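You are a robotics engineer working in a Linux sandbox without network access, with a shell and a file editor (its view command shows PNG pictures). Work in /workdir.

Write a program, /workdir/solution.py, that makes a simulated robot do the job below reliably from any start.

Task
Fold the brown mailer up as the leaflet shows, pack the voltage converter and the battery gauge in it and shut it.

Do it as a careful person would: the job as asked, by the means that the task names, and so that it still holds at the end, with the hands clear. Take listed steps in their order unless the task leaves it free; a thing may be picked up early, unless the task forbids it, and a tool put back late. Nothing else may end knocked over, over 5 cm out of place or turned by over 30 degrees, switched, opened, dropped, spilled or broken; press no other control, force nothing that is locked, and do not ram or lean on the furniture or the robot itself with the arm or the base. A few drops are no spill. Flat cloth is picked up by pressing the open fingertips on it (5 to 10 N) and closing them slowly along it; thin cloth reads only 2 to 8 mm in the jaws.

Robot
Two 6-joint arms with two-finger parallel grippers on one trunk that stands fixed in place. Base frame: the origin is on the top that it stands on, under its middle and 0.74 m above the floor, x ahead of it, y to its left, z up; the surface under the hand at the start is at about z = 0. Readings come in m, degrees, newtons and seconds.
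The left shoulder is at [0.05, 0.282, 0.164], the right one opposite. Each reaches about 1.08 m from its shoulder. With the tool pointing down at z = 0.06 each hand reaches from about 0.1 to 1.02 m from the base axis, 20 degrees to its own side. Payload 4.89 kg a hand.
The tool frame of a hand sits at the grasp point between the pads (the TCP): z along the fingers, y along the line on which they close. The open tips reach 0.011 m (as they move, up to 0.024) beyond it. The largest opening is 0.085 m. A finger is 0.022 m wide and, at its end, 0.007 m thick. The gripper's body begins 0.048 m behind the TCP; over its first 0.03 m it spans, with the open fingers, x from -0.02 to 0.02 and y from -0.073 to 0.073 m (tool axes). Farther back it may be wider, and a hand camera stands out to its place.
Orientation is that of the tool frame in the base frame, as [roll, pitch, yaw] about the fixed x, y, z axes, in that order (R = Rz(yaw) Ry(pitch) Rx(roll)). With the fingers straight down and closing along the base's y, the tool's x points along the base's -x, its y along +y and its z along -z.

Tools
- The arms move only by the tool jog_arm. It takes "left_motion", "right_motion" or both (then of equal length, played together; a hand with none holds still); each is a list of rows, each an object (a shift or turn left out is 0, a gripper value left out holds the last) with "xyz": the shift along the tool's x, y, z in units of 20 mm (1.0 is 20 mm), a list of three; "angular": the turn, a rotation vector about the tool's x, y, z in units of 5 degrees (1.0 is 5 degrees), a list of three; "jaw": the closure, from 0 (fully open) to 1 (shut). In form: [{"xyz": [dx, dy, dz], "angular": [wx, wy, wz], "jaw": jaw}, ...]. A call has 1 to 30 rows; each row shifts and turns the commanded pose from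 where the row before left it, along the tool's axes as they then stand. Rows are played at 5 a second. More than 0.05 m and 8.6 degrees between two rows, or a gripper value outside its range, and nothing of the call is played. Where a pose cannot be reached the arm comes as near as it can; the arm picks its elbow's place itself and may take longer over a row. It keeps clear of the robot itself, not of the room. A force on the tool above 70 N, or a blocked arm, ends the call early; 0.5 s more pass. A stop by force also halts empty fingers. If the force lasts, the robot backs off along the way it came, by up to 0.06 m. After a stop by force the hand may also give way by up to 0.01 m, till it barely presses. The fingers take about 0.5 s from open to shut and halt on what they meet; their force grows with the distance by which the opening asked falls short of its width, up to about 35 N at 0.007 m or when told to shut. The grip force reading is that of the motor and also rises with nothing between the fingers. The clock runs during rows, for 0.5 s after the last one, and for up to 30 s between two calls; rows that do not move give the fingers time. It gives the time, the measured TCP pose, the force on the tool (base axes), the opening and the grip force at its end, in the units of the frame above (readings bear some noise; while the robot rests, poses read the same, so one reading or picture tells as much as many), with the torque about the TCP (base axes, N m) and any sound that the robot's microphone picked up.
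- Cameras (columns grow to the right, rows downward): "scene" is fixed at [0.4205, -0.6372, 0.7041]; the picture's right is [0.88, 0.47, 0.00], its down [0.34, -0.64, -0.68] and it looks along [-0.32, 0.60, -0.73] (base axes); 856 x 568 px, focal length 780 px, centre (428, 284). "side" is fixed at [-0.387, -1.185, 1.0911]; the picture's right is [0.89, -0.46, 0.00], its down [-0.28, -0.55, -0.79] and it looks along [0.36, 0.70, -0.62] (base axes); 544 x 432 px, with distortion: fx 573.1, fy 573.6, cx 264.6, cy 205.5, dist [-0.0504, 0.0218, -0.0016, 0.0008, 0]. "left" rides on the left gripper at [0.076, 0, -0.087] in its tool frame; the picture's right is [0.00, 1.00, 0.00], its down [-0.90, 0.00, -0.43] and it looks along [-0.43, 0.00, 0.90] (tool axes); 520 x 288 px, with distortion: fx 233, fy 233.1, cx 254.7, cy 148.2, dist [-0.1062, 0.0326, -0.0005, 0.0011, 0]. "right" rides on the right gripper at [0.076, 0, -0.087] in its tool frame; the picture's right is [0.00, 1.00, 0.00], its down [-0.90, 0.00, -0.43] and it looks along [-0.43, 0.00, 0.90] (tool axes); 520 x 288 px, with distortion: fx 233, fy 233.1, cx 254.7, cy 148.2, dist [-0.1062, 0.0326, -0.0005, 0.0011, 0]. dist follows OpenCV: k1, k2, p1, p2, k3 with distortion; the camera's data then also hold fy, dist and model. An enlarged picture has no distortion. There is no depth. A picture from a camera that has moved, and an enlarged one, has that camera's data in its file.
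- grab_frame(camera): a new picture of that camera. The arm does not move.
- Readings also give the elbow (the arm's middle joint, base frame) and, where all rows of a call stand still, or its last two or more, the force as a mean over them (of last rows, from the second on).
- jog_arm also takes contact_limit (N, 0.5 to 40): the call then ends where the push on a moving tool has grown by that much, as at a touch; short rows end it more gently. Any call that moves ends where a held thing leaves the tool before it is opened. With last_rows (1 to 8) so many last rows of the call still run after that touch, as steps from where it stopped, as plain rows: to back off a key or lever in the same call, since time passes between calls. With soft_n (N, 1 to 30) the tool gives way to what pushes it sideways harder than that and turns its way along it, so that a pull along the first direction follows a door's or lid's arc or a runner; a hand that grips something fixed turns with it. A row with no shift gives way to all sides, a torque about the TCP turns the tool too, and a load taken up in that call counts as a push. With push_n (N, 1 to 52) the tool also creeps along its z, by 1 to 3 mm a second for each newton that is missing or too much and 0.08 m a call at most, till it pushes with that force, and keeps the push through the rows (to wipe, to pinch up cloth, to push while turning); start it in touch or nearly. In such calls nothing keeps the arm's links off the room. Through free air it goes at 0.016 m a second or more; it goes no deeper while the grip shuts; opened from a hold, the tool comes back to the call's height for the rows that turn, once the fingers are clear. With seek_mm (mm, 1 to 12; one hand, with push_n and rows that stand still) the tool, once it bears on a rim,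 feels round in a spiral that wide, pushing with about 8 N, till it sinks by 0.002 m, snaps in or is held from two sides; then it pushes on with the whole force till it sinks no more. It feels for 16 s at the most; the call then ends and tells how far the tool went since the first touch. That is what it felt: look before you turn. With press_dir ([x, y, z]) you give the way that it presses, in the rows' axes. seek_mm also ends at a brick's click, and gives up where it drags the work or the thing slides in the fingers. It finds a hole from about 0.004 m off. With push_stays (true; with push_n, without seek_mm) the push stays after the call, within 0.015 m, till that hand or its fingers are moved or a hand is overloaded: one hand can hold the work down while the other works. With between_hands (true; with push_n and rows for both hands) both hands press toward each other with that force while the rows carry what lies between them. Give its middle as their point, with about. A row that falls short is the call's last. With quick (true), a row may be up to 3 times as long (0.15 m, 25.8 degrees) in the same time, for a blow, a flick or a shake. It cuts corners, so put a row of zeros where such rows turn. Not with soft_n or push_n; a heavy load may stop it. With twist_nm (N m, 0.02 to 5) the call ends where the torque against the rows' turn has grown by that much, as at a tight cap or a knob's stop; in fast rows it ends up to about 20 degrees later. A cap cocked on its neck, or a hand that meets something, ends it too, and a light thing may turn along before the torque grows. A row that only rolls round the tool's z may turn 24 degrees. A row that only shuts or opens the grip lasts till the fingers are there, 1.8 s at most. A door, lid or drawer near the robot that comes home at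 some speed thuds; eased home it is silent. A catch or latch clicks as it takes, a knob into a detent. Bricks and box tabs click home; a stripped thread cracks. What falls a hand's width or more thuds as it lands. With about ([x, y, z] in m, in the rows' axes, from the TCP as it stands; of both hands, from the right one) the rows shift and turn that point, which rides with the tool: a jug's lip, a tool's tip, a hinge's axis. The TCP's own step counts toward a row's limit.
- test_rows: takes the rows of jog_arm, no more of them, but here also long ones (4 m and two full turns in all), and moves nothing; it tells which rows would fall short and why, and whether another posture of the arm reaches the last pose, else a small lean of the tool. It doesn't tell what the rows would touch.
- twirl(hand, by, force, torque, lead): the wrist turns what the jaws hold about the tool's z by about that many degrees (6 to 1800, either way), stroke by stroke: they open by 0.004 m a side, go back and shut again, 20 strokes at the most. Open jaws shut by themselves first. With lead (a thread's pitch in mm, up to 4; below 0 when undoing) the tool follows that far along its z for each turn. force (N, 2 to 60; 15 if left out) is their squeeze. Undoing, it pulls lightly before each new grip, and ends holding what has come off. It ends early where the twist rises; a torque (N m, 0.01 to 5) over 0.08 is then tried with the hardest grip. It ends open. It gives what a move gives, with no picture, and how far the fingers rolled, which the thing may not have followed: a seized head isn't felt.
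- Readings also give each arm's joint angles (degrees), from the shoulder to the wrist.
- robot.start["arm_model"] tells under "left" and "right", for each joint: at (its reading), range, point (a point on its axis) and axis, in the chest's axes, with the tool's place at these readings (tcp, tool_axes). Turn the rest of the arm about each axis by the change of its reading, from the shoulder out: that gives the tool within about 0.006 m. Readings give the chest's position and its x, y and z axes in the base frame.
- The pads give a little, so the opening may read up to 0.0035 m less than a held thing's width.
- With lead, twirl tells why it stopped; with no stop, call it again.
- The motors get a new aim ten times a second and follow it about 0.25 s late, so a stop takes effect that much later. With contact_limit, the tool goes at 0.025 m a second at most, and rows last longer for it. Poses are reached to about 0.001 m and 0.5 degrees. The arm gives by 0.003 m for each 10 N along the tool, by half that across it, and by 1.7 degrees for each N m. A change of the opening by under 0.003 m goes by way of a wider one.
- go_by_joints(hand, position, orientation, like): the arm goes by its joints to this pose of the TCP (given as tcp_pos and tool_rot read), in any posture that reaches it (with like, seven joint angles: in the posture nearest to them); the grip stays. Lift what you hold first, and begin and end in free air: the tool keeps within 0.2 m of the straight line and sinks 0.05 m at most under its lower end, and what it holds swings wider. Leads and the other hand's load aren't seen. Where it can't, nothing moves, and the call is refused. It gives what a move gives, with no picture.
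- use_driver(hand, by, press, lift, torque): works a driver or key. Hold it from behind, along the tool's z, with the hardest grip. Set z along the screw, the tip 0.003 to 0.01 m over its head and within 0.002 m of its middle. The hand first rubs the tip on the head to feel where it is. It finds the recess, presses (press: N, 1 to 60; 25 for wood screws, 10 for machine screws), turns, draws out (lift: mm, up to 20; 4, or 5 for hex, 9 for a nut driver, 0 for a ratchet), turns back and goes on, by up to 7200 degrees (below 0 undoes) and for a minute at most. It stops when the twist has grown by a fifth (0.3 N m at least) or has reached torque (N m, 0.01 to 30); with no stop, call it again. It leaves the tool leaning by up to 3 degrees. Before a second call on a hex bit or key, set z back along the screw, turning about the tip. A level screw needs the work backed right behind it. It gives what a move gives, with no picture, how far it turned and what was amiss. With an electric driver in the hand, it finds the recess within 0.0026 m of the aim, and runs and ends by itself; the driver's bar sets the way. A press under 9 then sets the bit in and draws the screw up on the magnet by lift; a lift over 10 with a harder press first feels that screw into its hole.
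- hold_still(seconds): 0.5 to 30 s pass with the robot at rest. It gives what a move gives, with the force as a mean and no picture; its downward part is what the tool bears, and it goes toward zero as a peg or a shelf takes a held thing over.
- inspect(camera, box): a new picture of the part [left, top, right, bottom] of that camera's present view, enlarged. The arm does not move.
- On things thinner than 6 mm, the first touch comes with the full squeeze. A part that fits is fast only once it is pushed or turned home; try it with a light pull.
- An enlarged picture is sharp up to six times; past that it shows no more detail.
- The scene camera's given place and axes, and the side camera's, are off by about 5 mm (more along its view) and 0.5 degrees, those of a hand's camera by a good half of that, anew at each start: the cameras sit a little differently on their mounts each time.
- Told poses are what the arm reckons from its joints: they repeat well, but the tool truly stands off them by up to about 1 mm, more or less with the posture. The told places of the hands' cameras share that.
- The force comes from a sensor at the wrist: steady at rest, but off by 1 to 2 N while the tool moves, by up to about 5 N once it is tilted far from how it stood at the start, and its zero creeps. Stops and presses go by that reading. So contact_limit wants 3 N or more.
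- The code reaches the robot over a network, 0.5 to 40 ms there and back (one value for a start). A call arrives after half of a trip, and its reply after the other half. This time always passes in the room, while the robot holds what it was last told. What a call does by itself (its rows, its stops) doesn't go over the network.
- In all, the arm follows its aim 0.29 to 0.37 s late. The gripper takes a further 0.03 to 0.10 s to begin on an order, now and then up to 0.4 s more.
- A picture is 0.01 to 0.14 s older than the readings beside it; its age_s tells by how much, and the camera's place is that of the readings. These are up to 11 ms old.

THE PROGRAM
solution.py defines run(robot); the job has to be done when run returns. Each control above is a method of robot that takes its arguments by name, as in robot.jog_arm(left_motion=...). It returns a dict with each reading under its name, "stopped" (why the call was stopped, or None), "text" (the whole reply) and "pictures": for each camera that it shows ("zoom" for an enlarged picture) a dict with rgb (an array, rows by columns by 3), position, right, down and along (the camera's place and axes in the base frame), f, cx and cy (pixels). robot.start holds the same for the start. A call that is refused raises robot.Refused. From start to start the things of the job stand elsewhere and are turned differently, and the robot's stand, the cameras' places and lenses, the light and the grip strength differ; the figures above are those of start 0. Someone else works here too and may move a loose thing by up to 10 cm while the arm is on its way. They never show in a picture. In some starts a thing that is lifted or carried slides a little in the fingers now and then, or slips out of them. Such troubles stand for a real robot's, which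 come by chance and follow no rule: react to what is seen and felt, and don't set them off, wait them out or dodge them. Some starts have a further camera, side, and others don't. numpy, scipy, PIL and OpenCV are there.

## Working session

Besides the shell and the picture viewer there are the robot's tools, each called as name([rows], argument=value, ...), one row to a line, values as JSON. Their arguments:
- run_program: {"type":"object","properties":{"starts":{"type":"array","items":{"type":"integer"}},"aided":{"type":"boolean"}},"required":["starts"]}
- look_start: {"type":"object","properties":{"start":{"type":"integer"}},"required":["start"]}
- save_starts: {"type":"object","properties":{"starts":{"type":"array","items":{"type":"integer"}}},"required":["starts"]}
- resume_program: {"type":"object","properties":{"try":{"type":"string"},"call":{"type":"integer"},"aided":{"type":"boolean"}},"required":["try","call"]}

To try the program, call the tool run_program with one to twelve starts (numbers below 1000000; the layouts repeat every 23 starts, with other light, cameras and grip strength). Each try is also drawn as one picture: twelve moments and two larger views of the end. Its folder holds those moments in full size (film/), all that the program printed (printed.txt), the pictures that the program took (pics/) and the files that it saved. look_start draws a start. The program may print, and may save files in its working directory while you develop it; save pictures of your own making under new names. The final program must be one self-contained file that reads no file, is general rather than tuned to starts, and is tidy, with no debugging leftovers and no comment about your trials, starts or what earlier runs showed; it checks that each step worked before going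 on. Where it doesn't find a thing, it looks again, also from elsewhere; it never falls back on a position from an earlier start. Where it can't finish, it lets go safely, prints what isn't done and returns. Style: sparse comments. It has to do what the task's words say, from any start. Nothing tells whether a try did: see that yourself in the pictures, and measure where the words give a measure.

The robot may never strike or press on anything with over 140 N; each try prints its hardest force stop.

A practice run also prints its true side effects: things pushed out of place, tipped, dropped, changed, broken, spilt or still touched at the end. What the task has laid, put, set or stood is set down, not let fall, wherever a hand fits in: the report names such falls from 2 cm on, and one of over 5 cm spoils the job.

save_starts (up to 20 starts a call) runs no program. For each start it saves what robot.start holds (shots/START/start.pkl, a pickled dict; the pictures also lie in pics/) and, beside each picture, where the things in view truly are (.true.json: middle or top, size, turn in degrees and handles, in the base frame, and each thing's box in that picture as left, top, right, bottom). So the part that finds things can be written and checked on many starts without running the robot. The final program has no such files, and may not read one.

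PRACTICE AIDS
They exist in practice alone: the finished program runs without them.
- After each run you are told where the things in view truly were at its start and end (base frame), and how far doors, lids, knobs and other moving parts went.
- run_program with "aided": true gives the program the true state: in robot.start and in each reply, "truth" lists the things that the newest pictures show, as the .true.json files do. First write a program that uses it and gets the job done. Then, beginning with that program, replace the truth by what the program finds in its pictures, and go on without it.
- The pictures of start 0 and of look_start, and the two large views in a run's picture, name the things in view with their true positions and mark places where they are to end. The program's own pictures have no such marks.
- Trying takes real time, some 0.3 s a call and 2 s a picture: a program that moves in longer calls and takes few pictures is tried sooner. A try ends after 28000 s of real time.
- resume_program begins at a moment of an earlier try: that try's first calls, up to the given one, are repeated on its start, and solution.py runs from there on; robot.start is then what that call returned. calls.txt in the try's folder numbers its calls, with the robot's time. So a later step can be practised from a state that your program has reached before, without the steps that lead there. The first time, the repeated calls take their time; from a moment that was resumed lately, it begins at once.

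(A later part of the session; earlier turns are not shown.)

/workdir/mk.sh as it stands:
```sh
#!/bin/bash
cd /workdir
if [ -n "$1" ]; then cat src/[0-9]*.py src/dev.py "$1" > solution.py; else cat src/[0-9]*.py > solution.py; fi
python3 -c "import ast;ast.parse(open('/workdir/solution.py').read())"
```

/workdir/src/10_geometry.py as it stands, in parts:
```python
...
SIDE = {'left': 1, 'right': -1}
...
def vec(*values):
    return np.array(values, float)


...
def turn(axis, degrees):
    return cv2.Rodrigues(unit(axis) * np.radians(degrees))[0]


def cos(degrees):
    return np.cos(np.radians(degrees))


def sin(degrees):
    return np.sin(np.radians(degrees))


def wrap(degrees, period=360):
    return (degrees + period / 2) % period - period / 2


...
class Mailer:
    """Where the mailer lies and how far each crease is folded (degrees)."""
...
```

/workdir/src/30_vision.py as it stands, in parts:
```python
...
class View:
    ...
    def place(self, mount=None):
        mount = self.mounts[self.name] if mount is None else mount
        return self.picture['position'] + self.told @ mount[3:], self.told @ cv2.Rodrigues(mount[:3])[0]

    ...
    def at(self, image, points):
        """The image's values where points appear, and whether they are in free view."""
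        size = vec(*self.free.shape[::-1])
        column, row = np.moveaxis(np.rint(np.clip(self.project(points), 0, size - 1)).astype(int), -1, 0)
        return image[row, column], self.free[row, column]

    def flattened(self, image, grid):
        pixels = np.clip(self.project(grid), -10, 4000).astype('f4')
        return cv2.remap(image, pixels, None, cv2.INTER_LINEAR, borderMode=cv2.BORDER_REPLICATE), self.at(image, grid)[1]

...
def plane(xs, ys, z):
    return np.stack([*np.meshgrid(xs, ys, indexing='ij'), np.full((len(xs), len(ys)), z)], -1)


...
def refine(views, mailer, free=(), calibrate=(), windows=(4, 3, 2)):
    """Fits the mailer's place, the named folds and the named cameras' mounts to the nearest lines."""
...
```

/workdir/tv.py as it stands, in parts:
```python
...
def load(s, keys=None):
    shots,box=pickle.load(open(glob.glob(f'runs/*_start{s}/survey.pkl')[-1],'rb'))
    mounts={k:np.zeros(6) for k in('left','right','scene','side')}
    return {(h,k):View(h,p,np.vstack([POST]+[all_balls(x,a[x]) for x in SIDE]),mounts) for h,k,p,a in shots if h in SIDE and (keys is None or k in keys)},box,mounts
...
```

View /workdir/v.png

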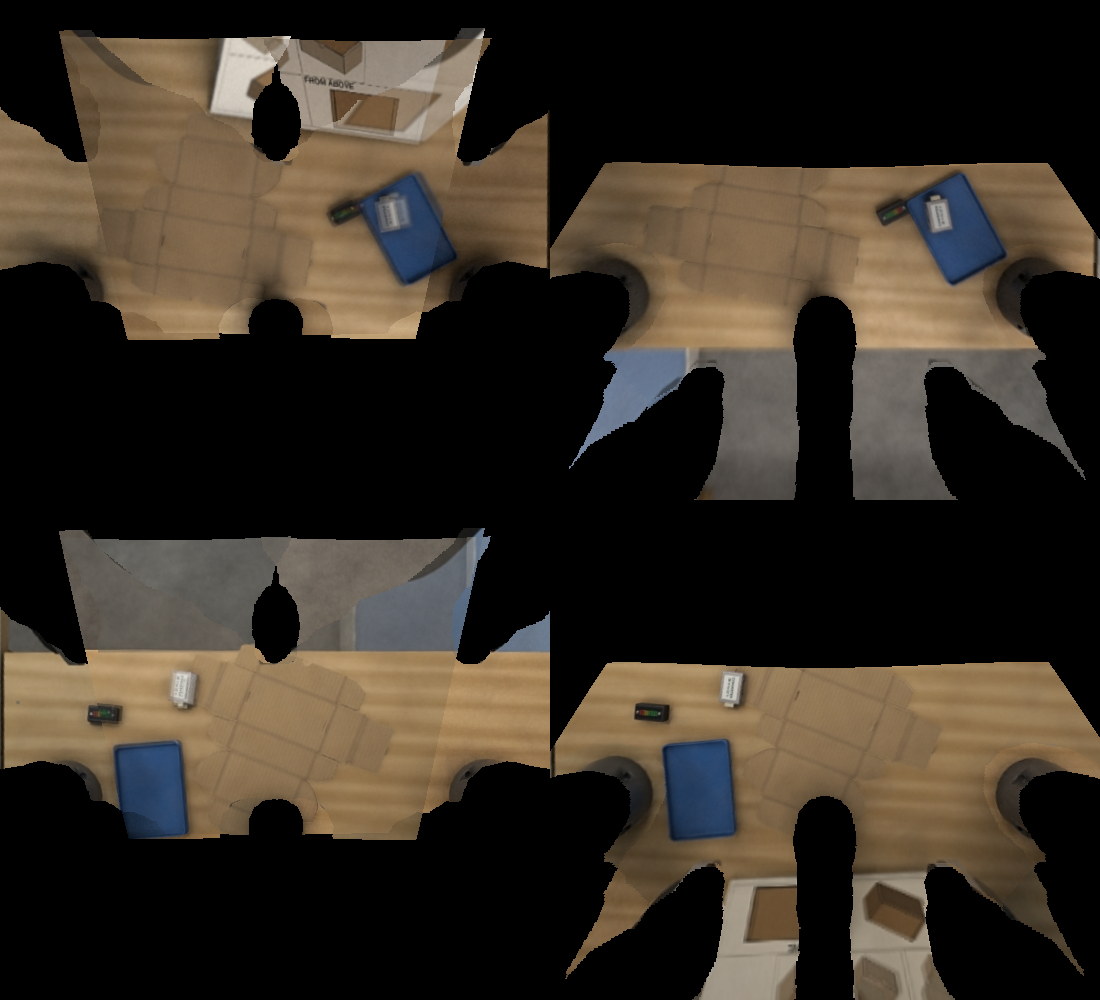

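```bash
cd /workdir; ls runs/022_start1 runs/030_start1 | head -30; cat e.py | head -70; cat t2.py | head -30; for r in 021 022 027 028 029 035; do echo == $r; cut -c1-170 runs/${r}_start1/printed.txt | head -40; done 2>/dev/null | head -130
```

```text
runs/022_start1:
calls.txt
film
film.png
pics
printed.txt
solution.py

runs/030_start1:
calls.txt
film
film.png
pics
printed.txt
solution.py
CAMERA, SIGHT = vec(0.076, 0, -0.087), vec(-sin(15), 0, cos(15))
def viewpoint(target, distance, x, tilt):
    R = upright(x, 15 - tilt, -x)
    return pose_at(target, R, CAMERA + distance * SIGHT, 0.0)
def rest(hand): return vec(0.36, 0.45 * SIDE[hand], 0.3), upright(-X), 0.0
def run(robot):
    robot = Spy(robot); job = Job(robot); rig = job.rig
    room = np.vstack([leaflet_balls(.48, y, -90) for y in (-.1, .1)] + [leaflet_balls(-.15, -.09, 90)])
    paths = {}
    for h in SIDE:
        up = shifted(rig.aim[h], max(0, 0.34 - rig.aim[h][0][2]) * Z)
        goal = (vec(.36, .45 * SIDE[h], .34), *rest(h)[1:])
        paths[h] = through([rig.aim[h]] + around_shoulder(h, [up] + between(up, goal, 0.03), 0))
    print(rig.play(paths))
    shots = []
    for h in SIDE:
        s = SIDE[h]; rig.resync(h)
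        for k in range(5):
            m = robot.mailer(); c = m.at(0, .05, 0)
            pose = [viewpoint(vec(.17, .2 * s, 0), .45, -X, 0), viewpoint(vec(.22, 0, 0), .45, -X, 0), viewpoint(c, .36, -s * Y, 5), viewpoint(vec(.13, 0, 0), .48, X, 22), viewpoint(c, .34, s * Y, 15)][k]
            try: rig.travel(h, pose, room)
            except Trouble as e: print(h, k, e); continue
            pic = robot.grab_frame(camera=h)['pictures'][h]
            shots.append((h, k, pic, dict(rig.aim)))
        rig.travel(h, rest(h), room)
    for c in ('scene', 'side'):
        if c in robot.start['pictures']: shots.append((c, 0, robot.grab_frame(camera=c)['pictures'][c], dict(rig.aim)))
    pickle.dump((shots, robot.box), open('survey.pkl', 'wb'))
exec(open('/workdir/solution.py').read())
def finger_against(point, R, normal, toward, jaw):
    centre = vec(0, np.sign(toward @ R[:, 1]) * (0.0425 * (1 - jaw) + 0.0035), reach_of(jaw))
    depth = abs(normal @ R[:, 0]) * 0.011 + abs(normal @ R[:, 1]) * 0.0035
    return pose_at(point - depth * normal, R, centre, jaw)
def path_of(mailer, panel, last_angle, l0, l1, a0, a1, x, jaw, h):
    name, end = panel
    side = -1 if name == 'front ear' else 1
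    first_angle = min(0, mailer.folds.get(panel, 0)) - 18
    angles = np.linspace(first_angle, last_angle, int((last_angle - first_angle) / 10) + 1)
    key=(id(mailer),panel)
    if key not in cache: cache[key]=[mailer.folded({panel: a}).frames()[panel] for a in angles]
    frames=cache[key]
    share = np.interp(angles, (a0, a1), (0, 1))
    u, v = (0.119, 0.16) if name == 'wing' else (0.124, 0.0515+h)
    out, front = end * mailer.u, -mailer.v
    path=[]
    for t,(R,shift) in zip(share,frames):
        point=R @ vec(end * (u - 0.003 * t), side * v, 0) + shift
        l=np.array(l0)*(1-t)+np.array(l1)*t
        path.append(finger_against(point, turn(mailer.u,l[1])@upright(x*mailer.v, l[0], out), R[:, 2], -out, jaw))
    return path
cache={}
end=-1
for panel,angle in ((('back ear',end),-33),(('front ear',end),0),(('wing',end),0)):
  done={} if panel[0]!='wing' else {(n,e):90 for n in ('outer','top','inner','front ear','back ear') for e in (1,-1)}
  if panel[0]=='front ear': done={('back ear',end):82}
  ms=[Mailer(.26,-.05,135,{'front':89,'back':b,panel:angle,**done}) for b in (86,94)]
  m=ms[0]
  g=pose_at(m.at(-0.035*end,-HINGE_V,.0255), upright(-end*m.u,15,-end*m.u), vec(0,0,.024),1)
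== 021
[0] t=75 start [0.261, -0.15, 0.002] 90.0 tilt 0 front=79 | l F[ 0.3 -0.1  0.3] r F[ 1.4  0.1 -0.7]
   travel left 18 err [ 0.6 -0.1  1.3] [ 0.1  0.1 -0.1]
   room right -1.0
Traceback (most recent call last):
  File "solution.py", line 531, in run
    work = options[job.best('right', options, m.balls(without=['front']))]
                   ~~~~~~~~^^^^^^^^^^^^^^^^^^^^^^^^^^^^^^^^^^^^^^^^^^^^^^
  File "solution.py", line 397, in best
    raise Trouble(f'the {hand} hand has no room to work')
<run_path>.Trouble: the right hand has no room to work
== 022
[0] t=75 start [0.261, -0.15, 0.002] 90.0 tilt 0 front=79 | l F[ 0.3 -0.1  0.3] r F[ 1.4  0.1 -0.7]
   travel left 18 err [ 0.3 -0.3  0.6] [ 0.3  0.2 -0.1]
   room right 0.02
   travel right 15 err [0.3 0.4 0.8] [-0.    0.35 -0.24]
True 0.0027
   room left 0.02
   travel left 20 err [ 0.3  0.5 -0. ] [ 0.07 -0.3  -0.2 ]
   [6] stopped: stopped in row 7 (left hand): the force on the tool changed by as much
[12] t=104 back [0.261, -0.151, 0.002] 90.0 tilt 0 front=79 back=10 | l F[ 1.  -0.6  0.5] r F[0.1 1.5 3.4]
   room right 0.0185
   room left 0.0146
   travel left 7 err [ 0.6  0.2 -8.7] [-0.15  0.5  -0.26]
   [14] stopped: stopped in row 3 (left hand): the force on the tool changed by as much
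   travel right 19 err [-2.7  5.7 12.3] [ 1.65 -9.5  -0.23]
[19] t=118 held [0.261, -0.151, 0.002] 90.0 tilt 0 front=79 back=10 | l F[ 4.3  3.5 24.6] r F[  0.1 -21.   34.3]
[21] t=121 30 [0.261, -0.151, 0.002] 90.0 tilt 0 front=79 back=26 lid=6 | l F[ 4.5  3.6 24.8] r F[-1.3 -0.1 -2.2]
[23] t=124 90 [0.261, -0.151, 0.002] 90.0 tilt 0 front=79 back=80 lid=11 flap=3 | l F[ 4.3  3.6 24.3] r F[-0.8  0.4 -1. ]
[25] t=127 138 [0.261, -0.151, 0.002] 90.0 tilt 0 front=79 back=131 lid=9 flap=3 | l F[ 4.7  3.4 24.5] r F[0.2 0.6 0.7]
[29] t=144 rest [0.261, -0.151, 0.002] 90.0 tilt 0 front=79 back=76 | l F[ 4.4  3.1 24.5] r F[-1.2 -1.9 -1.3]
== 027
[2] t=127 start [0.261, -0.151, 0.002] 90.0 tilt 0 flap=3 lid=9 front=79 back=131 | l F[ 4.2  3.4 24.8] r F[0.3 0.8 0.5]
[5] t=131 slid [0.261, -0.151, 0.002] 90.0 tilt 0 front=79 back=126 | l F[ 4.1  3.2 24.5] r F[0.2 0.9 1.7]
[7] t=133 146 [0.263, -0.151, 0.002] 91.0 tilt 0 be+=-6 front=79 back=140 be-=-6 | l F[ 4.   1.9 24.2] r F[-1.5  7.5 10.9]
[10] t=134 162 [0.267, -0.151, 0.002] 92.0 tilt 0 be+=-20 front=79 back=147 be-=-20 | l F[ 4.3  0.3 23.7] r F[-4.  13.5 32.4]
[14] t=160 rest [0.267, -0.151, 0.002] 92.0 tilt 0 be+=-33 front=69 back=95 be-=-33 | l F[ 4.6  0.5 24.2] r F[-0.5 -1.9 -2.2]
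   room right 0.02
[20] t=171 pinched [0.266, -0.151, 0.002] 92.0 tilt 0 be+=-33 front=89 back=92 be-=-33 | l F[2.7 0.  2. ] r F[0.2 0.4 1.1]
   room left -0.0012
55
[24] t=186 ear [0.266, -0.151, 0.002] 92.0 tilt 0 be+=-33 front=89 back=91 be-=-33 | l F[ 1.7 -0.2  1.3] r F[ 0.7  0.3 -0.9]
[27] t=195 rest [0.266, -0.151, 0.002] 92.0 tilt 0 be+=-33 front=89 back=90 be-=-33 | l F[ 2.  -0.7  1.4] r F[ 0.7 -0.  -0.4]
   room left -0.0107
Traceback (most recent call last):
  File "solution.py", line 618, in run
    k = job.best('left', options, m.balls(without=[ear]), holder); work = options[k]; print(k)
  File "solution.py", line 421, in best
    raise Trouble(f'the {hand} hand has no room to work')
<run_path>.Trouble: the left hand has no room to work
== 028
[2] t=127 start [0.261, -0.151, 0.002] 90.0 tilt 0 flap=3 lid=9 front=79 back=131 | l F[ 4.2  3.4 24.8] r F[0.3 0.8 0.5]
[4] t=128 full [0.261, -0.151, 0.002] 90.0 tilt 0 flap=3 lid=9 front=79 back=135 | l F[ 4.2  3.5 24.6] r F[0.2 1.3 0.6]
real 7.633780002593994
[6] t=134 held 5 [0.261, -0.151, 0.002] 90.0 tilt 0 flap=3 lid=9 front=79 back=135 | l F[ 3.9  3.2 24.4] r F[-0.   1.3  0.8]
[8] t=138 rest [0.261, -0.151, 0.002] 90.0 tilt 0 front=79 back=76 | l F[ 3.8  2.8 24.7] r F[-1.2 -1.8 -0.8]
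[10] t=144 rest+5 [0.261, -0.151, 0.002] 90.0 tilt 0 front=79 back=76 | l F[ 4.   3.  24.6] r F[-1.6 -1.9 -1.2]
[12] t=164 rest+25 [0.261, -0.151, 0.002] 90.0 tilt 0 front=79 back=76 | l F[ 3.9  2.7 24.2] r F[-0.8 -1.8 -1.8]
real 46.182016372680664
[15] t=199 held 30 [0.261, -0.151, 0.002] 90.0 tilt 0 be+=-2 lid=9 front=79 back=136 | l F[ 3.   1.7 24.1] r F[ 0.6  0.4 -0.4]
[17] t=204 rest [0.261, -0.151, 0.002] 90.0 tilt 0 front=79 back=79 | l F[ 3.4  1.4 24.1] r F[-0.7 -2.  -1.1]
[19] t=209 rest+5 [0.261, -0.151, 0.002] 90.0 tilt 0 front=79 back=79 | l F[ 3.4  1.5 23.9] r F[-0.8 -1.9 -0.7]
[21] t=230 rest+25 [0.261, -0.151, 0.002] 90.0 tilt 0 front=79 back=79 | l F[ 3.1  0.9 24. ] r F[-1.  -1.8 -1.2]
real 117.18918037414551
[26] t=326 held 90 [0.262, -0.151, 0.002] 90.0 tilt 0 be+=-2 lid=8 front=79 back=136 | l F[ 2.9  0.6 23.7] r F[ 0.9  1.1 -0.1]
[28] t=330 rest [0.262, -0.151, 0.002] 90.0 tilt 0 front=79 back=79 | l F[ 2.9  0.6 23.8] r F[-0.8 -1.3 -1. ]
[30] t=336 rest+5 [0.262, -0.151, 0.002] 90.0 tilt 0 front=79 back=79 | l F[ 2.9  0.3 23.5] r F[-0.8 -1.7 -1.6]
[32] t=357 rest+25 [0.262, -0.151, 0.002] 90.0 tilt 0 front=79 back=79 | l F[ 3.1  0.5 23.5] r F[-0.7 -2.  -2. ]
[35] t=418 rest+85 [0.262, -0.152, 0.002] 90.0 tilt 0 front=79 back=79 | l F[ 2.9  0.5 24. ] r F[-1.2 -2.  -1.6]
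== 029
[1] t=241 start [0.261, -0.152, 0.002] 91.0 tilt 0 t+=69 i+=29 front=89 o+=90 fe+=90 be+=97 w+=10 back=74 lid=10 | l F[ 1.8 -0.6  3.1] r F[-0.1  2.3  2.2]
[3] t=243 rolled [0.261, -0.152, 0.002] 90.0 tilt 0 t+=57 i+=114 front=89 o+=90 fe+=90 be+=89 w+=10 back=75 lid=10 | l F[-3.2 -0.2  3. ] r F[ 2.  -0.3  2.2]
0.0145
[6] t=246 z 0.028 [0.261, -0.152, 0.002] 90.0 tilt 0 t+=56 i+=122 front=89 o+=90 fe+=90 be+=90 w+=10 back=75 lid=10 | l F[-1.1  1.   4.2] r F[0.5 0.1 1.2]
0.01 16.9
[9] t=249 z 0.024 [0.261, -0.152, 0.002] 90.0 tilt 0 t+=56 i+=122 front=89 o+=90 fe+=90 be+=90 w+=10 back=76 lid=10 | l F[ 3.1  2.7 15.3] r F[-0.4 -0.6  1.6]
0.01 16.9
[12] t=252 z 0.020 [0.261, -0.152, 0.002] 90.0 tilt 0 t+=57 i+=122 front=89 o+=90 fe+=90 be+=90 w+=10 back=77 lid=10 | l F[ 5.1  3.8 23.4] r F[-1.  -0.9  1.3]
0.0095 16.7
[15] t=254 z 0.016 [0.261, -0.152, 0.002] 90.0 tilt 0 t+=58 i+=121 front=89 o+=90 fe+=90 be+=90 w+=10 back=78 lid=10 | l F[ 3.2  1.1 21.9] r F[-1.3 -0.3  2.1]
0.0092 15.8
[18] t=257 z 0.016 [0.261, -0.152, 0.002] 90.0 tilt 0 t+=59 i+=121 front=89 o+=90 fe+=90 be+=90 w+=10 back=78 lid=10 | l F[ 3.1  1.7 22.6] r F[-1.6 -0.7  1.5]
0.0092 20.4
[21] t=259 z 0.012 [0.261, -0.152, 0.002] 90.0 tilt 0 t+=60 i+=120 front=89 o+=90 fe+=90 be+=90 w+=10 back=79 lid=10 | l F[ 4.4  1.6 28.1] r F[-1.5 -0.6  1.7]
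0.0092 20.5
[24] t=262 z 0.008 [0.261, -0.152, 0.002] 90.0 tilt 0 t+=61 i+=118 front=89 o+=90 fe+=90 be+=90 w+=10 back=79 lid=10 | l F[ 5.4 -0.8 28.5] r F[-1.6 -0.3  1.3]
0.0092 20.8
[29] t=265 free [0.261, -0.151, 0.002] 90.0 tilt 0 t+=41 i+=85 front=89 o+=83 fe+=89 be+=88 w+=10 back=79 lid=10 | l F[0.6 0.  0.7] r F[2.1 0.1 0.5]
== 035
[2] t=330 start [0.24, -0.05, 0.002] 135.0 tilt 0 t-=76 i-=103 o-=90 fe-=90 front=89 be-=90 fe+=89 i+=99 t+=80 o+=90 be+=89 | l F[ 0.7 -1.7  1.1] r F[ 0.5 -0.1 -2.4]
[4] t=332 pinch [0.24, -0.05, 0.002] 135.0 tilt 0 t-=78 i-=102 o-=90 fe-=90 front=89 be-=90 fe+=89 i+=99 t+=80 o+=90 be+=89 | l F[ 0.8 -1.7  0.7] r F[ 0.1 -0.1 -1.1]
0.0095
[8] t=334 free [0.24, -0.05, 0.002] 135.0 tilt 0 t-=79 i-=101 o-=90 fe-=89 front=89 be-=89 fe+=89 i+=99 t+=80 o+=90 be+=89 | l F[ 0.6 -2.1  0.5] r F[ 0.8 -0.4 -1.2]
   room right 0.02
   [11] stopped: stopped in row 5 (right hand): the force on the tool changed by as muc
   [11] ['heard: click']
[12] t=338 touch 0.0883 [0.24, -0.05, 0.002] 135.0 tilt 0 t-=84 i-=96 o-=90 fe-=89 front=89 be-=89 fe+=89 i+=99 t+=80 o+=90 be+=89 | l F[ 0.6 -1.8  0.7] r F[ 0.1 -1.   0.
[14] t=340 press 0.0882 [0.24, -0.05, 0.002] 135.0 tilt 0 t-=84 i-=96 o-=90 fe-=89 front=89 be-=89 fe+=89 i+=99 t+=80 o+=90 be+=89 | l F[ 0.7 -2.   0.7] r F[ 0.4 -0.1  2.
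[16] t=341 press 0.0878 [0.24, -0.05, 0.002] 135.0 tilt 0 t-=84 i-=95 o-=90 fe-=89 front=89 be-=89 fe+=89 i+=99 t+=80 o+=90 be+=89 | l F[ 0.9 -1.9  0.7] r F[0.5 1.8 7.9]
[18] t=342 press 0.0872 [0.24, -0.05, 0.002] 135.0 tilt 0 t-=88 i-=92 o-=90 fe-=89 front=89 be-=89 fe+=89 i+=99 t+=80 o+=90 be+=89 | l F[ 0.1 -1.7  1.3] r F[ 3.3  2.8 11.
[20] t=344 press 0.0868 [0.24, -0.05, 0.002] 135.0 tilt 0 t-=94 i-=85 o-=90 fe-=89 front=89 be-=89 fe+=89 i+=99 t+=80 o+=90 be+=89 | l F[-0.1 -1.8  1. ] r F[ 1.7  2.8 12.
[22] t=345 press 0.0866 [0.24, -0.05, 0.002] 135.0 tilt 0 t-=95 i-=84 o-=90 fe-=89 front=89 be-=89 fe+=89 i+=99 t+=80 o+=90 be+=89 | l F[-0.2 -1.6  1.3] r F[ 3.4  5.1 17.
[24] t=346 off [0.24, -0.05, 0.002] 135.0 tilt 0 t-=95 i-=84 o-=90 fe-=89 front=89 be-=89 fe+=89 i+=99 t+=80 o+=90 be+=89 | l F[ 1.3 -1.3  1.1] r F[ 0.2 -0.6 -0.9]
[28] t=354 free [0.24, -0.05, 0.002] 135.0 tilt 0 t-=95 i-=84 o-=90 fe-=89 front=89 be-=89 fe+=89 i+=99 t+=80 o+=90 be+=89 back=88 | l F[ 0.8 -1.7  0.5] r F[ 1.1 -0.7 -1.
   room left 0.02
   [31] stopped: stopped in row 5 (left hand): the force on the tool changed by as much
   [31] ['heard: click']
[32] t=360 touch 0.0884 [0.24, -0.05, 0.002] 135.0 tilt 0 t-=95 i-=84 o-=90 fe-=89 front=89 be-=89 fe+=89 i+=98 t+=81 o+=90 be+=89 back=88 | l F[ 1.  -0.8  2.1] r F[ 0.6 
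[34] t=362 press 0.0882 [0.24, -0.05, 0.002] 135.0 tilt 0 t-=95 i-=84 o-=90 fe-=89 front=89 be-=89 fe+=89 i+=98 t+=81 o+=90 be+=89 back=88 | l F[ 1.3 -0.6  4. ] r F[ 0.9 
[36] t=363 press 0.0877 [0.24, -0.05, 0.002] 135.0 tilt 0 t-=95 i-=84 o-=90 fe-=89 front=89 be-=89 fe+=90 i+=96 t+=83 o+=90 be+=90 back=88 | l F[ 1.4 -0.3  8.8] r F[ 1.1 
[38] t=364 press 0.0872 [0.24, -0.05, 0.002] 135.0 tilt 0 t-=95 i-=84 o-=90 fe-=89 front=89 be-=89 fe+=90 i+=91 t+=88 o+=90 be+=90 back=88 | l F[ 1.  -0.6 10.7] r F[ 0.8 
[40] t=366 press 0.0864 [0.24, -0.05, 0.002] 135.0 tilt 0 t-=95 i-=84 o-=90 fe-=89 front=89 be-=89 fe+=90 i+=85 t+=94 o+=90 be+=90 back=88 | l F[ 0.7 -1.4 13. ] r F[ 0.5 
[42] t=367 press 0.0863 [0.24, -0.05, 0.002] 135.0 tilt 0 t-=95 i-=84 o-=90 fe-=89 front=89 be-=89 fe+=90 i+=85 t+=94 o+=90 be+=90 back=88 | l F[ 1.3 -1.3 17.5] r F[ 0.5 
[44] t=368 off [0.24, -0.05, 0.002] 135.0 tilt 0 t-=95 i-=84 o-=90 fe-=89 front=89 be-=89 fe+=89 i+=85 t+=94 o+=90 be+=89 back=88 | l F[ 1.  -0.8  0.5] r F[ 0.8 -0.7 -0.6
[45] t=368 end [0.24, -0.05, 0.002] 135.0 tilt 0 t-=95 i-=84 o-=90 fe-=89 front=89 be-=89 fe+=89 i+=85 t+=94 o+=90 be+=89 back=88 | l F[ 1.  -0.8  0.5] r F[ 0.8 -0.7 -0.6
```

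```bash
cd /workdir; for r in 017 022 027 030 033 035; do echo == $r; awk '/^def run\(/{p=1} p' runs/${r}_start1/solution.py | cut -c1-260; done
```

```text
== 017
def run(robot):
    robot = Spy(robot); job = Job(robot); rig = job.rig
    m = job.mailer = tell(rig, 'start')
    out = -m.v; hinge = m.at(-0.035, -HINGE_V, CARD / 2)
    def stroke(x):
        return [tip_at(hinge + 0.05 * (cos(a) * out + sin(a) * Z), upright(x, 20 + a / 3.6, out) if a < 200 else 0, -out) for a in np.arange(12, 139, 6)]
    def stroke(x):
        path = []
        for a in np.arange(12, 139, 6):
            R = upright(x, max(20 + a / 9, 0) if a < 90 else 30 - (a - 90) * 0.5, out)
            n = cos(a) * Z - sin(a) * out
            path.append(tip_at(hinge + 0.05 * (cos(a) * out + sin(a) * Z) - n * CARD / 2, R, n if a > 100 else -out))
        return path
    options = [stroke(-out), stroke(out)]
    k = job.best('right', options, m.balls()); work = options[k]
    job.hold_down('left', [m.at(-0.02, 0.025, CARD), m.at(0, 0.025, CARD)], m.balls(), work)
    tell(rig, 'held')
    job.pry('right', hinge, out, 0.0595, upright([-out, out][k]), 12.5, [0, 0, 8, 16, 26, 38, 50])
    tell(rig, 'pried', 'right')
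    rig.move('right', shifted(work[0], 0.02 * out))
    rig.move('right', *work, step=0.01); tell(rig, 'folded', 'right')
    rig.wait(12); rig.move('right', *work[:8:-1], shifted(work[8], 0.02 * out)); tell(rig, 'rest', 'right')
    job.mailer = robot.mailer()
    job.park('right'); job.lift_off('left')
    m = job.mailer = tell(rig, 'lifted', 'left')
    a = m.folds['front']
    hinge = m.at(0.035, -HINGE_V, CARD / 2); along = cos(a) * out + sin(a) * Z
    options = [[pose_at(hinge + r * along, upright(x, 90 - a, out), vec(0, 0, 0.024), jaw_for(0.03)) for r in (0.075, 0.025)] for x in (m.u, -m.u)]
    path = options[job.best('left', options, m.balls())]
    job.travel('left', path[0]); rig.move('left', path[1], step=0.02); rig.grip('left', 1); m = tell(rig, 'pinched', 'left'); print(rig.opening('left'))
    g = m.moved(0.26, -0.15, 90); p, R, _ = rig.aim['left']
    rig.move('left', (g.at(*m.local(p)), g.R @ m.R.T @ R, 1), step=0.015, swing=4); m = job.mailer = tell(rig, 'moved', 'left')
    rig.grip('left', jaw_for(0.03)); job.lift_off('left', 0.05); m = job.mailer = tell(rig, 'let go', 'left')
    out = m.v; hinge = m.at(0.035, HINGE_V, CARD / 2)
    options = [[tip_at(hinge + 0.2115 * (cos(a) * out + sin(a) * Z), upright(x), -out) for a in (0.2, 20, 40)] for x in (out, -out)]
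    k = job.best('right', options, m.balls()); work = options[k]
    job.hold_down('left', [m.at(0.15, 0, CARD)], m.folded({'back': 90}).balls(), work)
    tell(rig, 'held')
    job.travel('right', shifted(work[0], 0.008 * out + 0.01 * Z))
    tell(rig, 'ready', 'right')
    job.pry('right', hinge, out, 0.2115, work[0][1], 3.5, [0, 0, 3, 6, 9, 12, 15, 18, 21, 24, 28, 32, 38, 45])
    tell(rig, 'pried', 'right', 'left', 'scene')
== 022
def run(robot):
    robot = Spy(robot); job = Job(robot); rig = job.rig
    m = job.mailer = tell(rig, 'start')
    job.park('left')
    pivot = m.at(0, HINGE_V, CARD / 2)
    grips = job.front_grips(m, 'right', m.folds['front'])
    options = [g + [swung(g[1], pivot, -m.u, a) for a in (10, 20, 30, 37)] for g in grips]
    work = options[job.best('right', options, m.balls(without=['front']))]
    print(job.pinch('right', work[:2]), rig.opening('right'))
    job.hold_down('left', [m.at(0.06, 0.09, CARD)], m.balls(), work, 25)
    tilt = [(*p[:2], 1) for p in work[1:]]
    rig.move('right', *tilt, step=0.01, swing=4)
    rig.move('right', *tilt[:0:-1], step=0.01, swing=4)
    job.lift_off('left', 0.05)
    rig.move('right', tilt[0], step=0.01, swing=4); m = job.mailer = tell(rig, 'back', 'scene')
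    out = m.v; hinge = m.at(0.035, HINGE_V, CARD / 2)
    lean = lambda a: np.interp(a, (70, 120), (30, 0))
    options = [push_arc(hinge, out, 0.198, np.arange(4, 139, 4.96), x, lean) for x in (out, -out)]
    work = options[job.best('right', options, m.balls(without=['lid', 'flap']))]
    job.hold_down('left', [m.at(0.15, 0, CARD)], np.vstack([m.folded({'back': a}).balls() for a in (90, 105, 120, 135)]), work + tilt[:1], 25)
    job.let_go('right')
    job.travel('right', shifted(work[0], 0.03 * out))
    tell(rig, 'held', 'right')
    rig.move('right', *work[:6], step=0.012); tell(rig, '30', 'scene')
    rig.move('right', *work[6:18], step=0.02); tell(rig, '90', 'scene')
    rig.move('right', *work[18:], step=0.02); tell(rig, '138', 'scene')
    rig.wait(12); rig.move('right', *work[:13:-1], shifted(work[13], 0.03 * out + 0.01 * Z)); tell(rig, 'rest', 'right', 'scene')
== 027
def run(robot):
    robot = Spy(robot); job = Job(robot); rig = job.rig
    job.room = leaflet_balls(-.163, -.091, 88)
    m = job.mailer = tell(rig, 'start', 'right', 'scene')
    for h in SIDE: rig.aim[h] = (*rig.aim[h][:2], 1.0)
    out = m.v; hinge = m.at(0.035, HINGE_V, CARD / 2)
    x = out * np.sign(rig.aim['right'][1][:, 0] @ out)
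    lean = lambda a: np.interp(a, (70, 120), (30, 0))
    slide = [push_arc(hinge, out, r, [a], x, lambda a: 10)[0] for r, a in zip(np.linspace(.198, .048, 8), np.linspace(136, 126, 8))]
    work = push_arc(hinge, out, 0.048, np.arange(94, 163, 4), x, lambda a: np.interp(a, (94, 126, 150), (30, 10, 0)))
    rig.move('right', *slide, step=0.02); tell(rig, 'slid', 'scene', 'right')
    rig.move('right', *work[8:14], step=0.004); tell(rig, '146', 'right')
    rig.move('right', *work[14:], step=0.004); tell(rig, '162', 'scene', 'right')
    rig.wait(20); rig.move('right', *work[::-1], shifted(work[0], 0.03 * out + 0.01 * Z)); m = job.mailer = tell(rig, 'rest', 'right', 'scene')
    job.lift_off('left', 0.03)
    grips = job.front_grips(m, 'right', m.folds['front'], leans=(15, 8, 0))
    work = grips[job.best('right', grips, m.balls(without=['front']), all_balls('left', rig.aim['left']))]
    job.pinch('right', work)
    rig.move('right', swung(rig.aim['right'], m.at(0, -HINGE_V, CARD / 2), m.u, m.folds['front'] - 89))
    m = job.mailer = tell(rig, 'pinched', 'left')
    holder = all_balls('right', rig.aim['right'])
    for wall in ('back', 'front'):
        ear = (wall + ' ear', 1)
        options = list(ear_paths(m, wall, 1, np.arange(-15, 146, 10)))
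        k = job.best('left', options, m.balls(without=[ear]), holder); work = options[k]; print(k)
        job.travel('left', work[0])
        rig.move('left', *work, step=0.01); tell(rig, 'ear', 'left')
        rig.wait(4); rig.move('left', *work[:7:-1]); m = job.mailer = tell(rig, 'rest', 'left')
        rig.move('left', shifted(work[8], 0.03 * m.u + 0.01 * Z))
    grip = rig.aim['right']
    options = [roll_path(m, 1, x, v, slant) for v, slant in ((-0.005, 0), (-0.008, 8), (-0.01, 14)) for x in (-m.v, m.v)]
    k = job.best('left', options, m.folded({'back': 90}).balls(without=[(n, 1) for n in ('outer', 'top', 'inner', 'front ear', 'back ear')]), holder); work = options[k]; print(k)
    job.travel('left', work.pop(0))
    rig.move('right', swung(grip, m.at(-HINGE_U, 0, 0), -m.v, 12), swing=3); tell(rig, 'tilted', 'left')
    rig.move('left', work[0], step=0.015)
    rig.move('right', grip, swing=2); tell(rig, 'on finger', 'left')
    for a, b in ((0, 16), (16, 21), (21, 26), (26, 30), (30, 34)):
        rig.move('left', *work[a:b], step=0.008); tell(rig, 'roll %d' % b, 'left'); print(rig.opening('left'))
    rig.grip('left', 1, 4); tell(rig, 'pinch', 'left'); print(rig.opening('left'))
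    rig.move('left', shifted(rig.aim['left'], -0.003 * Z)); tell(rig, 'down', 'left')
    rig.move('left', shifted(rig.aim['left'], -0.004 * Z)); tell(rig, 'down', 'left')
    job.let_go('left'); tell(rig, 'free', 'left', 'right', 'scene')
== 030
def run(robot):
    robot = Spy(robot); job = Job(robot); rig = job.rig
    job.room = leaflet_balls(-.163, -.091, 88)
    m = job.mailer = tell(rig, 'start', 'right', 'scene')
    for h in SIDE: rig.aim[h] = (*rig.aim[h][:2], 1.0)
    holder = all_balls('right', rig.aim['right'])
    for wall in ('back', 'front'):
        ear = (wall + ' ear', 1)
        options = list(ear_paths(m, wall, 1, np.arange(145, -50 if wall == 'back' else -16, -10)[::-1]))
        k = job.best('left', options, m.balls(without=[ear]), holder); work = options[k]; print(k)
        job.travel('left', work[0])
        rig.move('left', *work, step=0.01); tell(rig, 'ear', 'left')
        rig.wait(4); rig.move('left', *work[:-11:-1]); m = job.mailer = tell(rig, 'rest', 'left')
        rig.move('left', shifted(work[-10], 0.03 * m.u + 0.01 * Z))
    grip = rig.aim['right']
    options = [roll_path(m, 1, x, v, slant) for v, slant in ((-0.005, 0), (-0.008, 8), (-0.01, 14)) for x in (-m.v, m.v)]
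    k = job.best('left', options, m.folded({'back': 90}).balls(without=[(n, 1) for n in ('outer', 'top', 'inner', 'front ear', 'back ear')]), holder); work = options[k]; print(k)
    job.travel('left', work.pop(0))
    rig.move('right', swung(grip, m.at(-HINGE_U, 0, 0), -m.v, 12), swing=3)
    rig.move('left', work[0], step=0.015)
    rig.move('right', grip, swing=2); tell(rig, 'on finger', 'left')
    for a, b in ((0, 21), (21, 26), (26, 30), (30, 32), (32, 33), (33, 34)):
        rig.move('left', *work[a:b], step=0.008); tell(rig, 'roll %d' % b, 'left'); print(rig.opening('left'))
    rig.move('left', shifted(rig.aim['left'], -0.003 * Z)); tell(rig, 'down', 'left')
    rig.grip('left', 1, 4); tell(rig, 'pinch', 'left'); print(rig.opening('left'))
    job.let_go('left'); tell(rig, 'free', 'left', 'right', 'scene')
== 033
def run(robot):
    robot = Spy(robot); job = Job(robot); rig = job.rig
    job.room = leaflet_balls(-.163, -.091, 88)
    m = job.mailer = tell(rig, 'start', 'right', 'left', 'scene')
    rig.aim['right'] = (*rig.aim['right'][:2], 1.0)
    rig.move('left', shifted(rig.aim['left'], 0.05 * Z)); job.park('left')
    rig.move('right', carried(rig.aim['right'], m, m.moved(.24, -.05, 135)), step=0.015, swing=4)
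    m = job.mailer = tell(rig, 'moved', 'right', 'scene')
    job.let_go('right'); job.park('right')
    job.mailer = tell(rig, 'free', 'right', 'scene')
    hold_front(job, 'left')
    for wall in ('back', 'front'):
        sweep(job, 'right', (wall + ' ear', -1), 145)
    grip = rig.aim['left']; m = job.mailer
    options = list(roll_paths(m, -1))
    k = job.best('right', options, m.folded({'back': 90}).balls(without=[(n, -1) for n in ('outer', 'top', 'inner', 'front ear', 'back ear')]), all_balls('left', grip)); work = options[k]; print(k)
    job.travel('right', work.pop(0))
    rig.move('left', swung(grip, m.at(HINGE_U, 0, 0), m.v, 12), swing=3); tell(rig, 'tilt', 'right')
    rig.move('right', work[0], step=0.015)
    rig.move('left', grip, swing=2); tell(rig, 'on finger', 'right')
    for a, b in ((0, 26), (26, 32), (32, 34)):
        rig.move('right', *work[a:b], step=0.008); tell(rig, 'roll %d' % b, 'right'); print(rig.opening('right'))
    rig.move('right', shifted(rig.aim['right'], -0.003 * Z))
    rig.grip('right', 1, 4); tell(rig, 'pinch', 'right'); print(rig.opening('right'))
    job.let_go('right'); job.mailer = tell(rig, 'free', 'left', 'right', 'scene')
    sweep(job, 'right', ('wing', -1), 135)
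    job.let_go('left'); job.park('left'); job.mailer = tell(rig, 'free', 'left', 'right', 'scene')
    hold_front(job, 'right')
    sweep(job, 'left', ('wing', 1), 135)
    tell(rig, 'end', 'scene')
== 035
def run(robot):
    robot = Spy(robot); job = Job(robot); rig = job.rig
    job.room = leaflet_balls(-.163, -.091, 88)
    m = job.mailer = tell(rig, 'start', 'right', 'left')
    rig.aim['left'] = (*rig.aim['left'][:2], 1.0)
    rig.grip('right', 1, 4); tell(rig, 'pinch', 'right'); print(rig.opening('right'))
    job.let_go('right'); job.mailer = tell(rig, 'free', 'left', 'right')
    seat(job, 'right', -1)
    job.park('right'); job.let_go('left'); job.mailer = tell(rig, 'free', 'left')
    seat(job, 'left', 1)
    tell(rig, 'end', 'scene')
```

```bash
cd /workdir; cat > crop.py <<'E'
exec(open('/workdir/tv.py').read().split("if __name__")[0])
L=pickle.load(open('layouts.pkl','rb'))
rows=[]
for s in (0,2,5,8,14,16,21):
    V,box,mounts=load(s,(0,3))
    row=[]
    for n in ('voltage converter','battery gauge'):
        x,y,z,yaw=L[s][n]
        g=plane(np.arange(-.05,.05,.0008),np.arange(-.05,.05,.0008),z+.008)@turn(Z,yaw).T+vec(x,y,0)
        for k in V:
            im,f=V[k].flattened(V[k].rgb,g); row.append((im*np.where(f,1,.4)[...,None])[...,::-1])
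    rows.append(np.hstack(row))
cv2.imwrite('v.png',np.vstack(rows).astype('u1'))
import json
print([t for t in json.load(open(glob.glob('shots/0/pics/*scene.true.json')[0])) if t['name'] in('voltage converter','battery gauge')])
E
python3 crop.py
```

```text
Traceback (most recent call last):
  File "/workdir/crop.py", line 15, in <module>
    print([t for t in json.load(open(glob.glob('shots/0/pics/*scene.true.json')[0])) if t['name'] in('voltage converter','battery gauge')])
                                                                                        ~^^^^^^^^
TypeError: string indices must be integers, not 'str'
```

View /workdir/v.png

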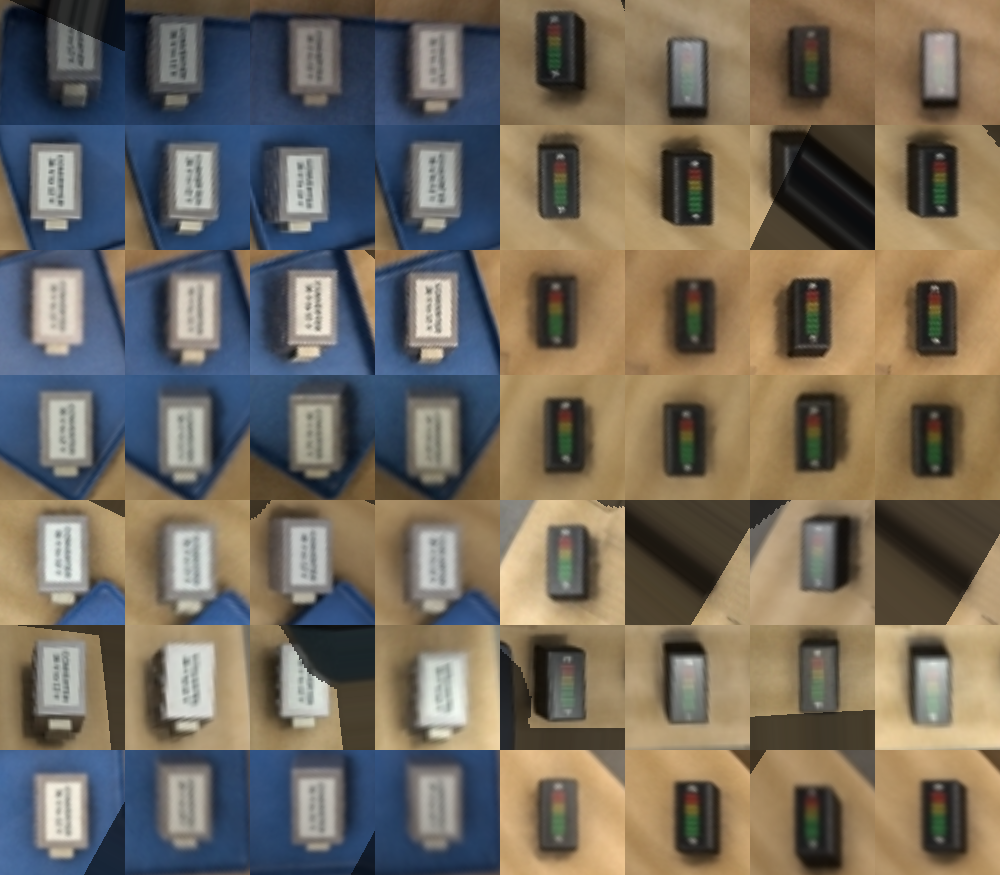

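```bash
cd /workdir; cat > src/35_room.py <<'E'


# ---- finding the other things by colour: wood is warm, the tray blue, all else neutral

THING_HEIGHT, TRAY_RIM = 0.017, 0.012


def blueness(view):
    rgb = cv2.GaussianBlur(view.rgb.astype('f4'), (0, 0), 0.7) + 8
    return np.log(rgb[..., 2] / rgb[..., 0])


def mosaic(views, images, xs, ys, heights):
    """From above: the mean over the views of the least value at these heights; NaN where none sees it."""
    total, count = 0, 0
    for view, image in zip(views, images):
        values, free = zip(*[view.flattened(image.astype('f4'), plane(xs, ys, z)) for z in heights])
        weight = np.all(free, 0) / np.linalg.norm(plane(xs, ys, 0) - view.place()[0], axis=2) ** 3
        total, count = total + np.min(values, 0) * weight, count + weight
    return np.where(count > 0, total / np.maximum(count, 1e-9), np.nan)


class Block:
    """An upright cuboid; yaw is the direction of its length."""

    def __init__(self, centre, yaw, length, width):
        self.centre, self.yaw, self.length, self.width = vec(*centre[:2], 0), yaw, length, width
        self.along, self.across = turn(Z, yaw)[:, :2].T

    def covers(self, points, margin=0):
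        d = points - self.centre
        return (abs(d @ self.along) < self.length / 2 + margin) & (abs(d @ self.across) < self.width / 2 + margin)

    def balls(self, radius, z, step=0.01, hollow=False):
        a, b = [np.linspace(radius - size / 2, size / 2 - radius, int(size / step) + 1) for size in (self.length, self.width)]
        cells = [(i, j) for i in a for j in b if not hollow or i in a[[0, -1]] or j in b[[0, -1]]]
        return np.array([(*(self.centre + i * self.along + j * self.across + z * Z), radius) for i, j in cells])


def blocks_in(mask, xs, ys):
    """The rectangles round the patches of a mask, each with the share that the patch fills."""
    step = xs[1] - xs[0]
    for contour in cv2.findContours(mask.astype(np.uint8), cv2.RETR_EXTERNAL, cv2.CHAIN_APPROX_NONE)[0]:
        (i, j), (a, b), angle = cv2.minAreaRect(contour[..., ::-1].copy())
        if a * b > 0:
            block = Block((xs[0] + i * step, ys[0] + j * step), angle + 90 * (b > a), (max(a, b) + 0.5) * step, (min(a, b) + 0.5) * step)
            yield block, cv2.contourArea(contour) / (a * b)


def disc(size):
    return cv2.getStructuringElement(cv2.MORPH_ELLIPSE, (size, size))


class Bench:
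    """The table's extent, the leaflet and the tray, from views that cover them."""

    def __init__(self, views):
        xs, ys = np.arange(-0.35, 0.7, 0.004), np.arange(-0.44, 0.44, 0.004)
        near = plane(np.arange(0.03, 0.28, 0.01), np.arange(-0.3, 0.3, 0.01), 0)
        self.wood, light = {}, []
        for name in {view.name for view in views}:
            seen = [view.at(blueness(view), near) for view in views if view.name == name]
            self.wood[name] = np.percentile(np.concatenate([tint[free] for tint, free in seen]), 40)
        for view in views:
            grey, free = view.at(view.grey, near)
            light.append(np.clip(view.grey - np.median(grey[free]) + 0.6, 0, 0.8) * self.neutral(view))
        wood = mosaic(views, [self.tint(view) < 0.25 for view in views], xs, ys, [0])
        rows = ndimage.label(((wood > 0.5).sum(1) > 0.2 * np.isfinite(wood).sum(1)) | np.isnan(wood).all(1))[0]
        self.depth = xs[rows == rows[np.searchsorted(xs, 0.15)]][[0, -1]]
        self.leaflet = self.find_leaflet(np.nan_to_num(mosaic(views, light, xs, ys, [0]) - 0.25), xs, ys)
        self.tray = self.find_tray(views)

    def tint(self, view):
        return blueness(view) - self.wood[view.name]

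    def neutral(self, view):
        tint = self.tint(view)
        return np.clip(np.minimum(tint - 0.24, 0.98 - tint) * 6 + 0.5, 0, 1)

    def holds(self, points, margin):
        return bool(np.all((points[..., 0] > self.depth[0] + margin) & (points[..., 0] < self.depth[1] - margin)))

    @staticmethod
    def find_leaflet(paper, xs, ys):
        """The middle of the leaflet's foot and the direction in which it leans back."""
        cells, found = plane(*[np.arange(-66, 67) * (xs[1] - xs[0])] * 2, 0), []
        for yaw in np.arange(0, 360, 2.0):
            back, along = np.moveaxis(cells @ turn(Z, yaw)[:, :2], -1, 0)
            sign = np.where((back > 0) & (abs(along) < 0.21), 1, -1) * (abs(back) < 0.016) * (abs(along) < 0.25)
            score = cv2.filter2D(paper, -1, sign.astype(float), borderType=cv2.BORDER_CONSTANT)
            i, j = np.unravel_index(score.argmax(), score.shape)
            found.append((score[i, j], xs[i], ys[j], yaw))
        return max(found)[1:]

    def find_tray(self, views):
        xs, ys = np.arange(-0.2, 0.5, 0.002), np.arange(-0.44, 0.44, 0.002)
        blue = mosaic(views, [self.tint(view) > 0.95 for view in views], xs, ys, [TRAY_RIM - 0.002]) > 0.5
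        blue[(xs < self.depth[0]) | (xs > self.depth[1])] = False
        blue = cv2.morphologyEx(cv2.morphologyEx(blue.astype(np.uint8), cv2.MORPH_OPEN, disc(3)), cv2.MORPH_CLOSE, disc(25))
        trays = [block for block, _ in blocks_in(blue, xs, ys) if block.width > 0.06]
        return max(trays, key=lambda block: block.width * block.length, default=None)

    def find_things(self, views, centre, reach, step=0.001):
        """The blocks of the size of the converter or the gauge within reach of a point."""
        xs, ys = [np.arange(c - r, c + r, step) for c, r in zip(centre, reach)]
        mask = mosaic(views, [self.neutral(view) for view in views], xs, ys, [0.004, THING_HEIGHT]) > 0.5
        mask[(xs < self.depth[0] + 0.005) | (xs > self.depth[1] - 0.005)] = False
        mask = cv2.morphologyEx(mask.astype(np.uint8), cv2.MORPH_OPEN, disc(int(0.003 / step) | 1))
        mask = ndimage.binary_fill_holes(cv2.morphologyEx(mask, cv2.MORPH_CLOSE, disc(int(0.005 / step) | 1)))
        mask = cv2.morphologyEx(mask.astype(np.uint8), cv2.MORPH_OPEN, disc(int(0.021 / step) | 1))
        return [block for block, full in blocks_in(mask, xs, ys) if full > 0.75 and 0.047 < block.length < 0.078 and 0.024 < block.width < 0.05]

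    def leaflet_balls(self):
        x, y, yaw = self.leaflet
        face = [(0.0124 + 0.193 * t, a, 0.265 * t - 0.009) for a in np.linspace(-0.2, 0.2, 25) for t in np.linspace(0.04, 0.98, 19)]
        return np.column_stack([np.array(face) @ turn(Z, yaw).T + vec(x, y, 0), np.full(len(face), 0.017)])
E
cat > tr.py <<'E'
exec(open('/workdir/tv.py').read().split("if __name__")[0])
L=pickle.load(open('layouts.pkl','rb'))
for s in map(int,sys.argv[1:]):
    V,box,mounts=load(s,(0,3)); views=list(V.values()); t=time.time()
    m=refine(views,Mailer(*box['centre'][:2],box['yaw']),calibrate=list(SIDE))
    b=Bench(views); th=b.find_things(views,(.15,0),(.3,.42),.002)
    out=[]
    for k in th:
        n=min(('voltage converter','battery gauge'),key=lambda n:np.linalg.norm(k.centre[:2]-L[s][n][:2])); T=L[s][n]
        out.append('%s %3.0f %3.0f %3.0f (%.0f %.0f)'%(n[0],*((k.centre[:2]-T[:2])*1000),wrap(k.yaw-T[3],180),k.length*1000,k.width*1000))
    lf=L[s]['mailer leaflet']; tr=b.tray
    print(s,b.depth.round(3),'leaf',np.round(b.leaflet,3),lf and (vec(*lf[:2])-.0965*vec(cos(lf[3]+90),sin(lf[3]+90))).round(3),'tray',tr.centre[:2].round(3),'%.0f %.3f %.3f'%(tr.yaw,tr.length,tr.width),'|',*out,'%.1fs'%(time.time()-t))
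E
./mk.sh e0.py; python3 tr.py 0 2 3 5 6 8 10 13 14 16 20 21; grep -h -i -o "leaflet[^;]*" runs/043_start{2,3,5}/*.txt | head
```

```text
0 [-0.05   0.586] leaf [0.418 0.    2.   ] [ 0.414 -0.   ] tray [ 0.169 -0.265] 9 0.188 0.129 | v 229  96 -12 (51 25) v  -0  -3  -1 (76 49) b  -1  -1   0 (51 28) 1.7s
2 [-0.262  0.35 ] leaf [ -0.118  -0.004 186.   ] None tray [0.048 0.224] 20 0.187 0.130 | v  -2   0  -3 (71 43) 1.4s
3 [-0.234  0.354] leaf [ -0.106  -0.02  182.   ] None tray [0.071 0.246] 5 0.188 0.130 | v   3   1   1 (68 40) b -354 -175   5 (55 41) 1.4s
5 [-0.35   0.402] leaf [ -0.198   0.144 258.   ] None tray [0.246 0.237] 161 0.187 0.129 | v  -2   4  -3 (77 48) 1.4s
6 [-0.05   0.698] leaf [  0.394  -0.076 352.   ] [ 0.392 -0.074] tray [ 0.193 -0.26 ] 28 0.189 0.129 | b   1  -2  -1 (56 26) v   0  -2  -2 (75 47) v -131 -161 -56 (59 28) 1.4s
8 [-0.35   0.354] leaf [ -0.182   0.124 260.   ] None tray [0.123 0.185] 11 0.188 0.127 | v  -3   2   1 (73 46) 1.5s
10 [-0.306  0.314] leaf [ -0.158  -0.004 186.   ] None tray [0.055 0.265] 169 0.187 0.130 | v  -4   3   2 (73 50) 1.4s
13 [-0.298  0.314] leaf [ -0.198   0.184 252.   ] None tray [0.064 0.235] 12 0.187 0.130 | v  87 183  11 (69 28) v  -2   2  -2 (72 47) 1.4s
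14 [-0.218  0.402] leaf [ -0.09    0.004 180.   ] None tray [0.151 0.214] 159 0.189 0.129 | v  -1   1   4 (68 39) 1.4s
16 [-0.05   0.698] leaf [0.402 0.1   2.   ] [0.4   0.095] tray [ 0.191 -0.26 ] 31 0.189 0.128 | b 416  45 -88 (57 43) v  -2  -3   2 (62 39) b  -1  -1   2 (49 25) 1.4s
20 [-0.262  0.35 ] leaf [ -0.102  -0.048 190.   ] None tray [0.137 0.244] 174 0.188 0.129 | v   0   1   0 (67 39) 1.4s
21 [-0.35   0.314] leaf [ 0.302 -0.02   0.   ] None tray [0.062 0.203] 32 0.187 0.130 | v  -3   1   1 (71 47) 1.4s
```

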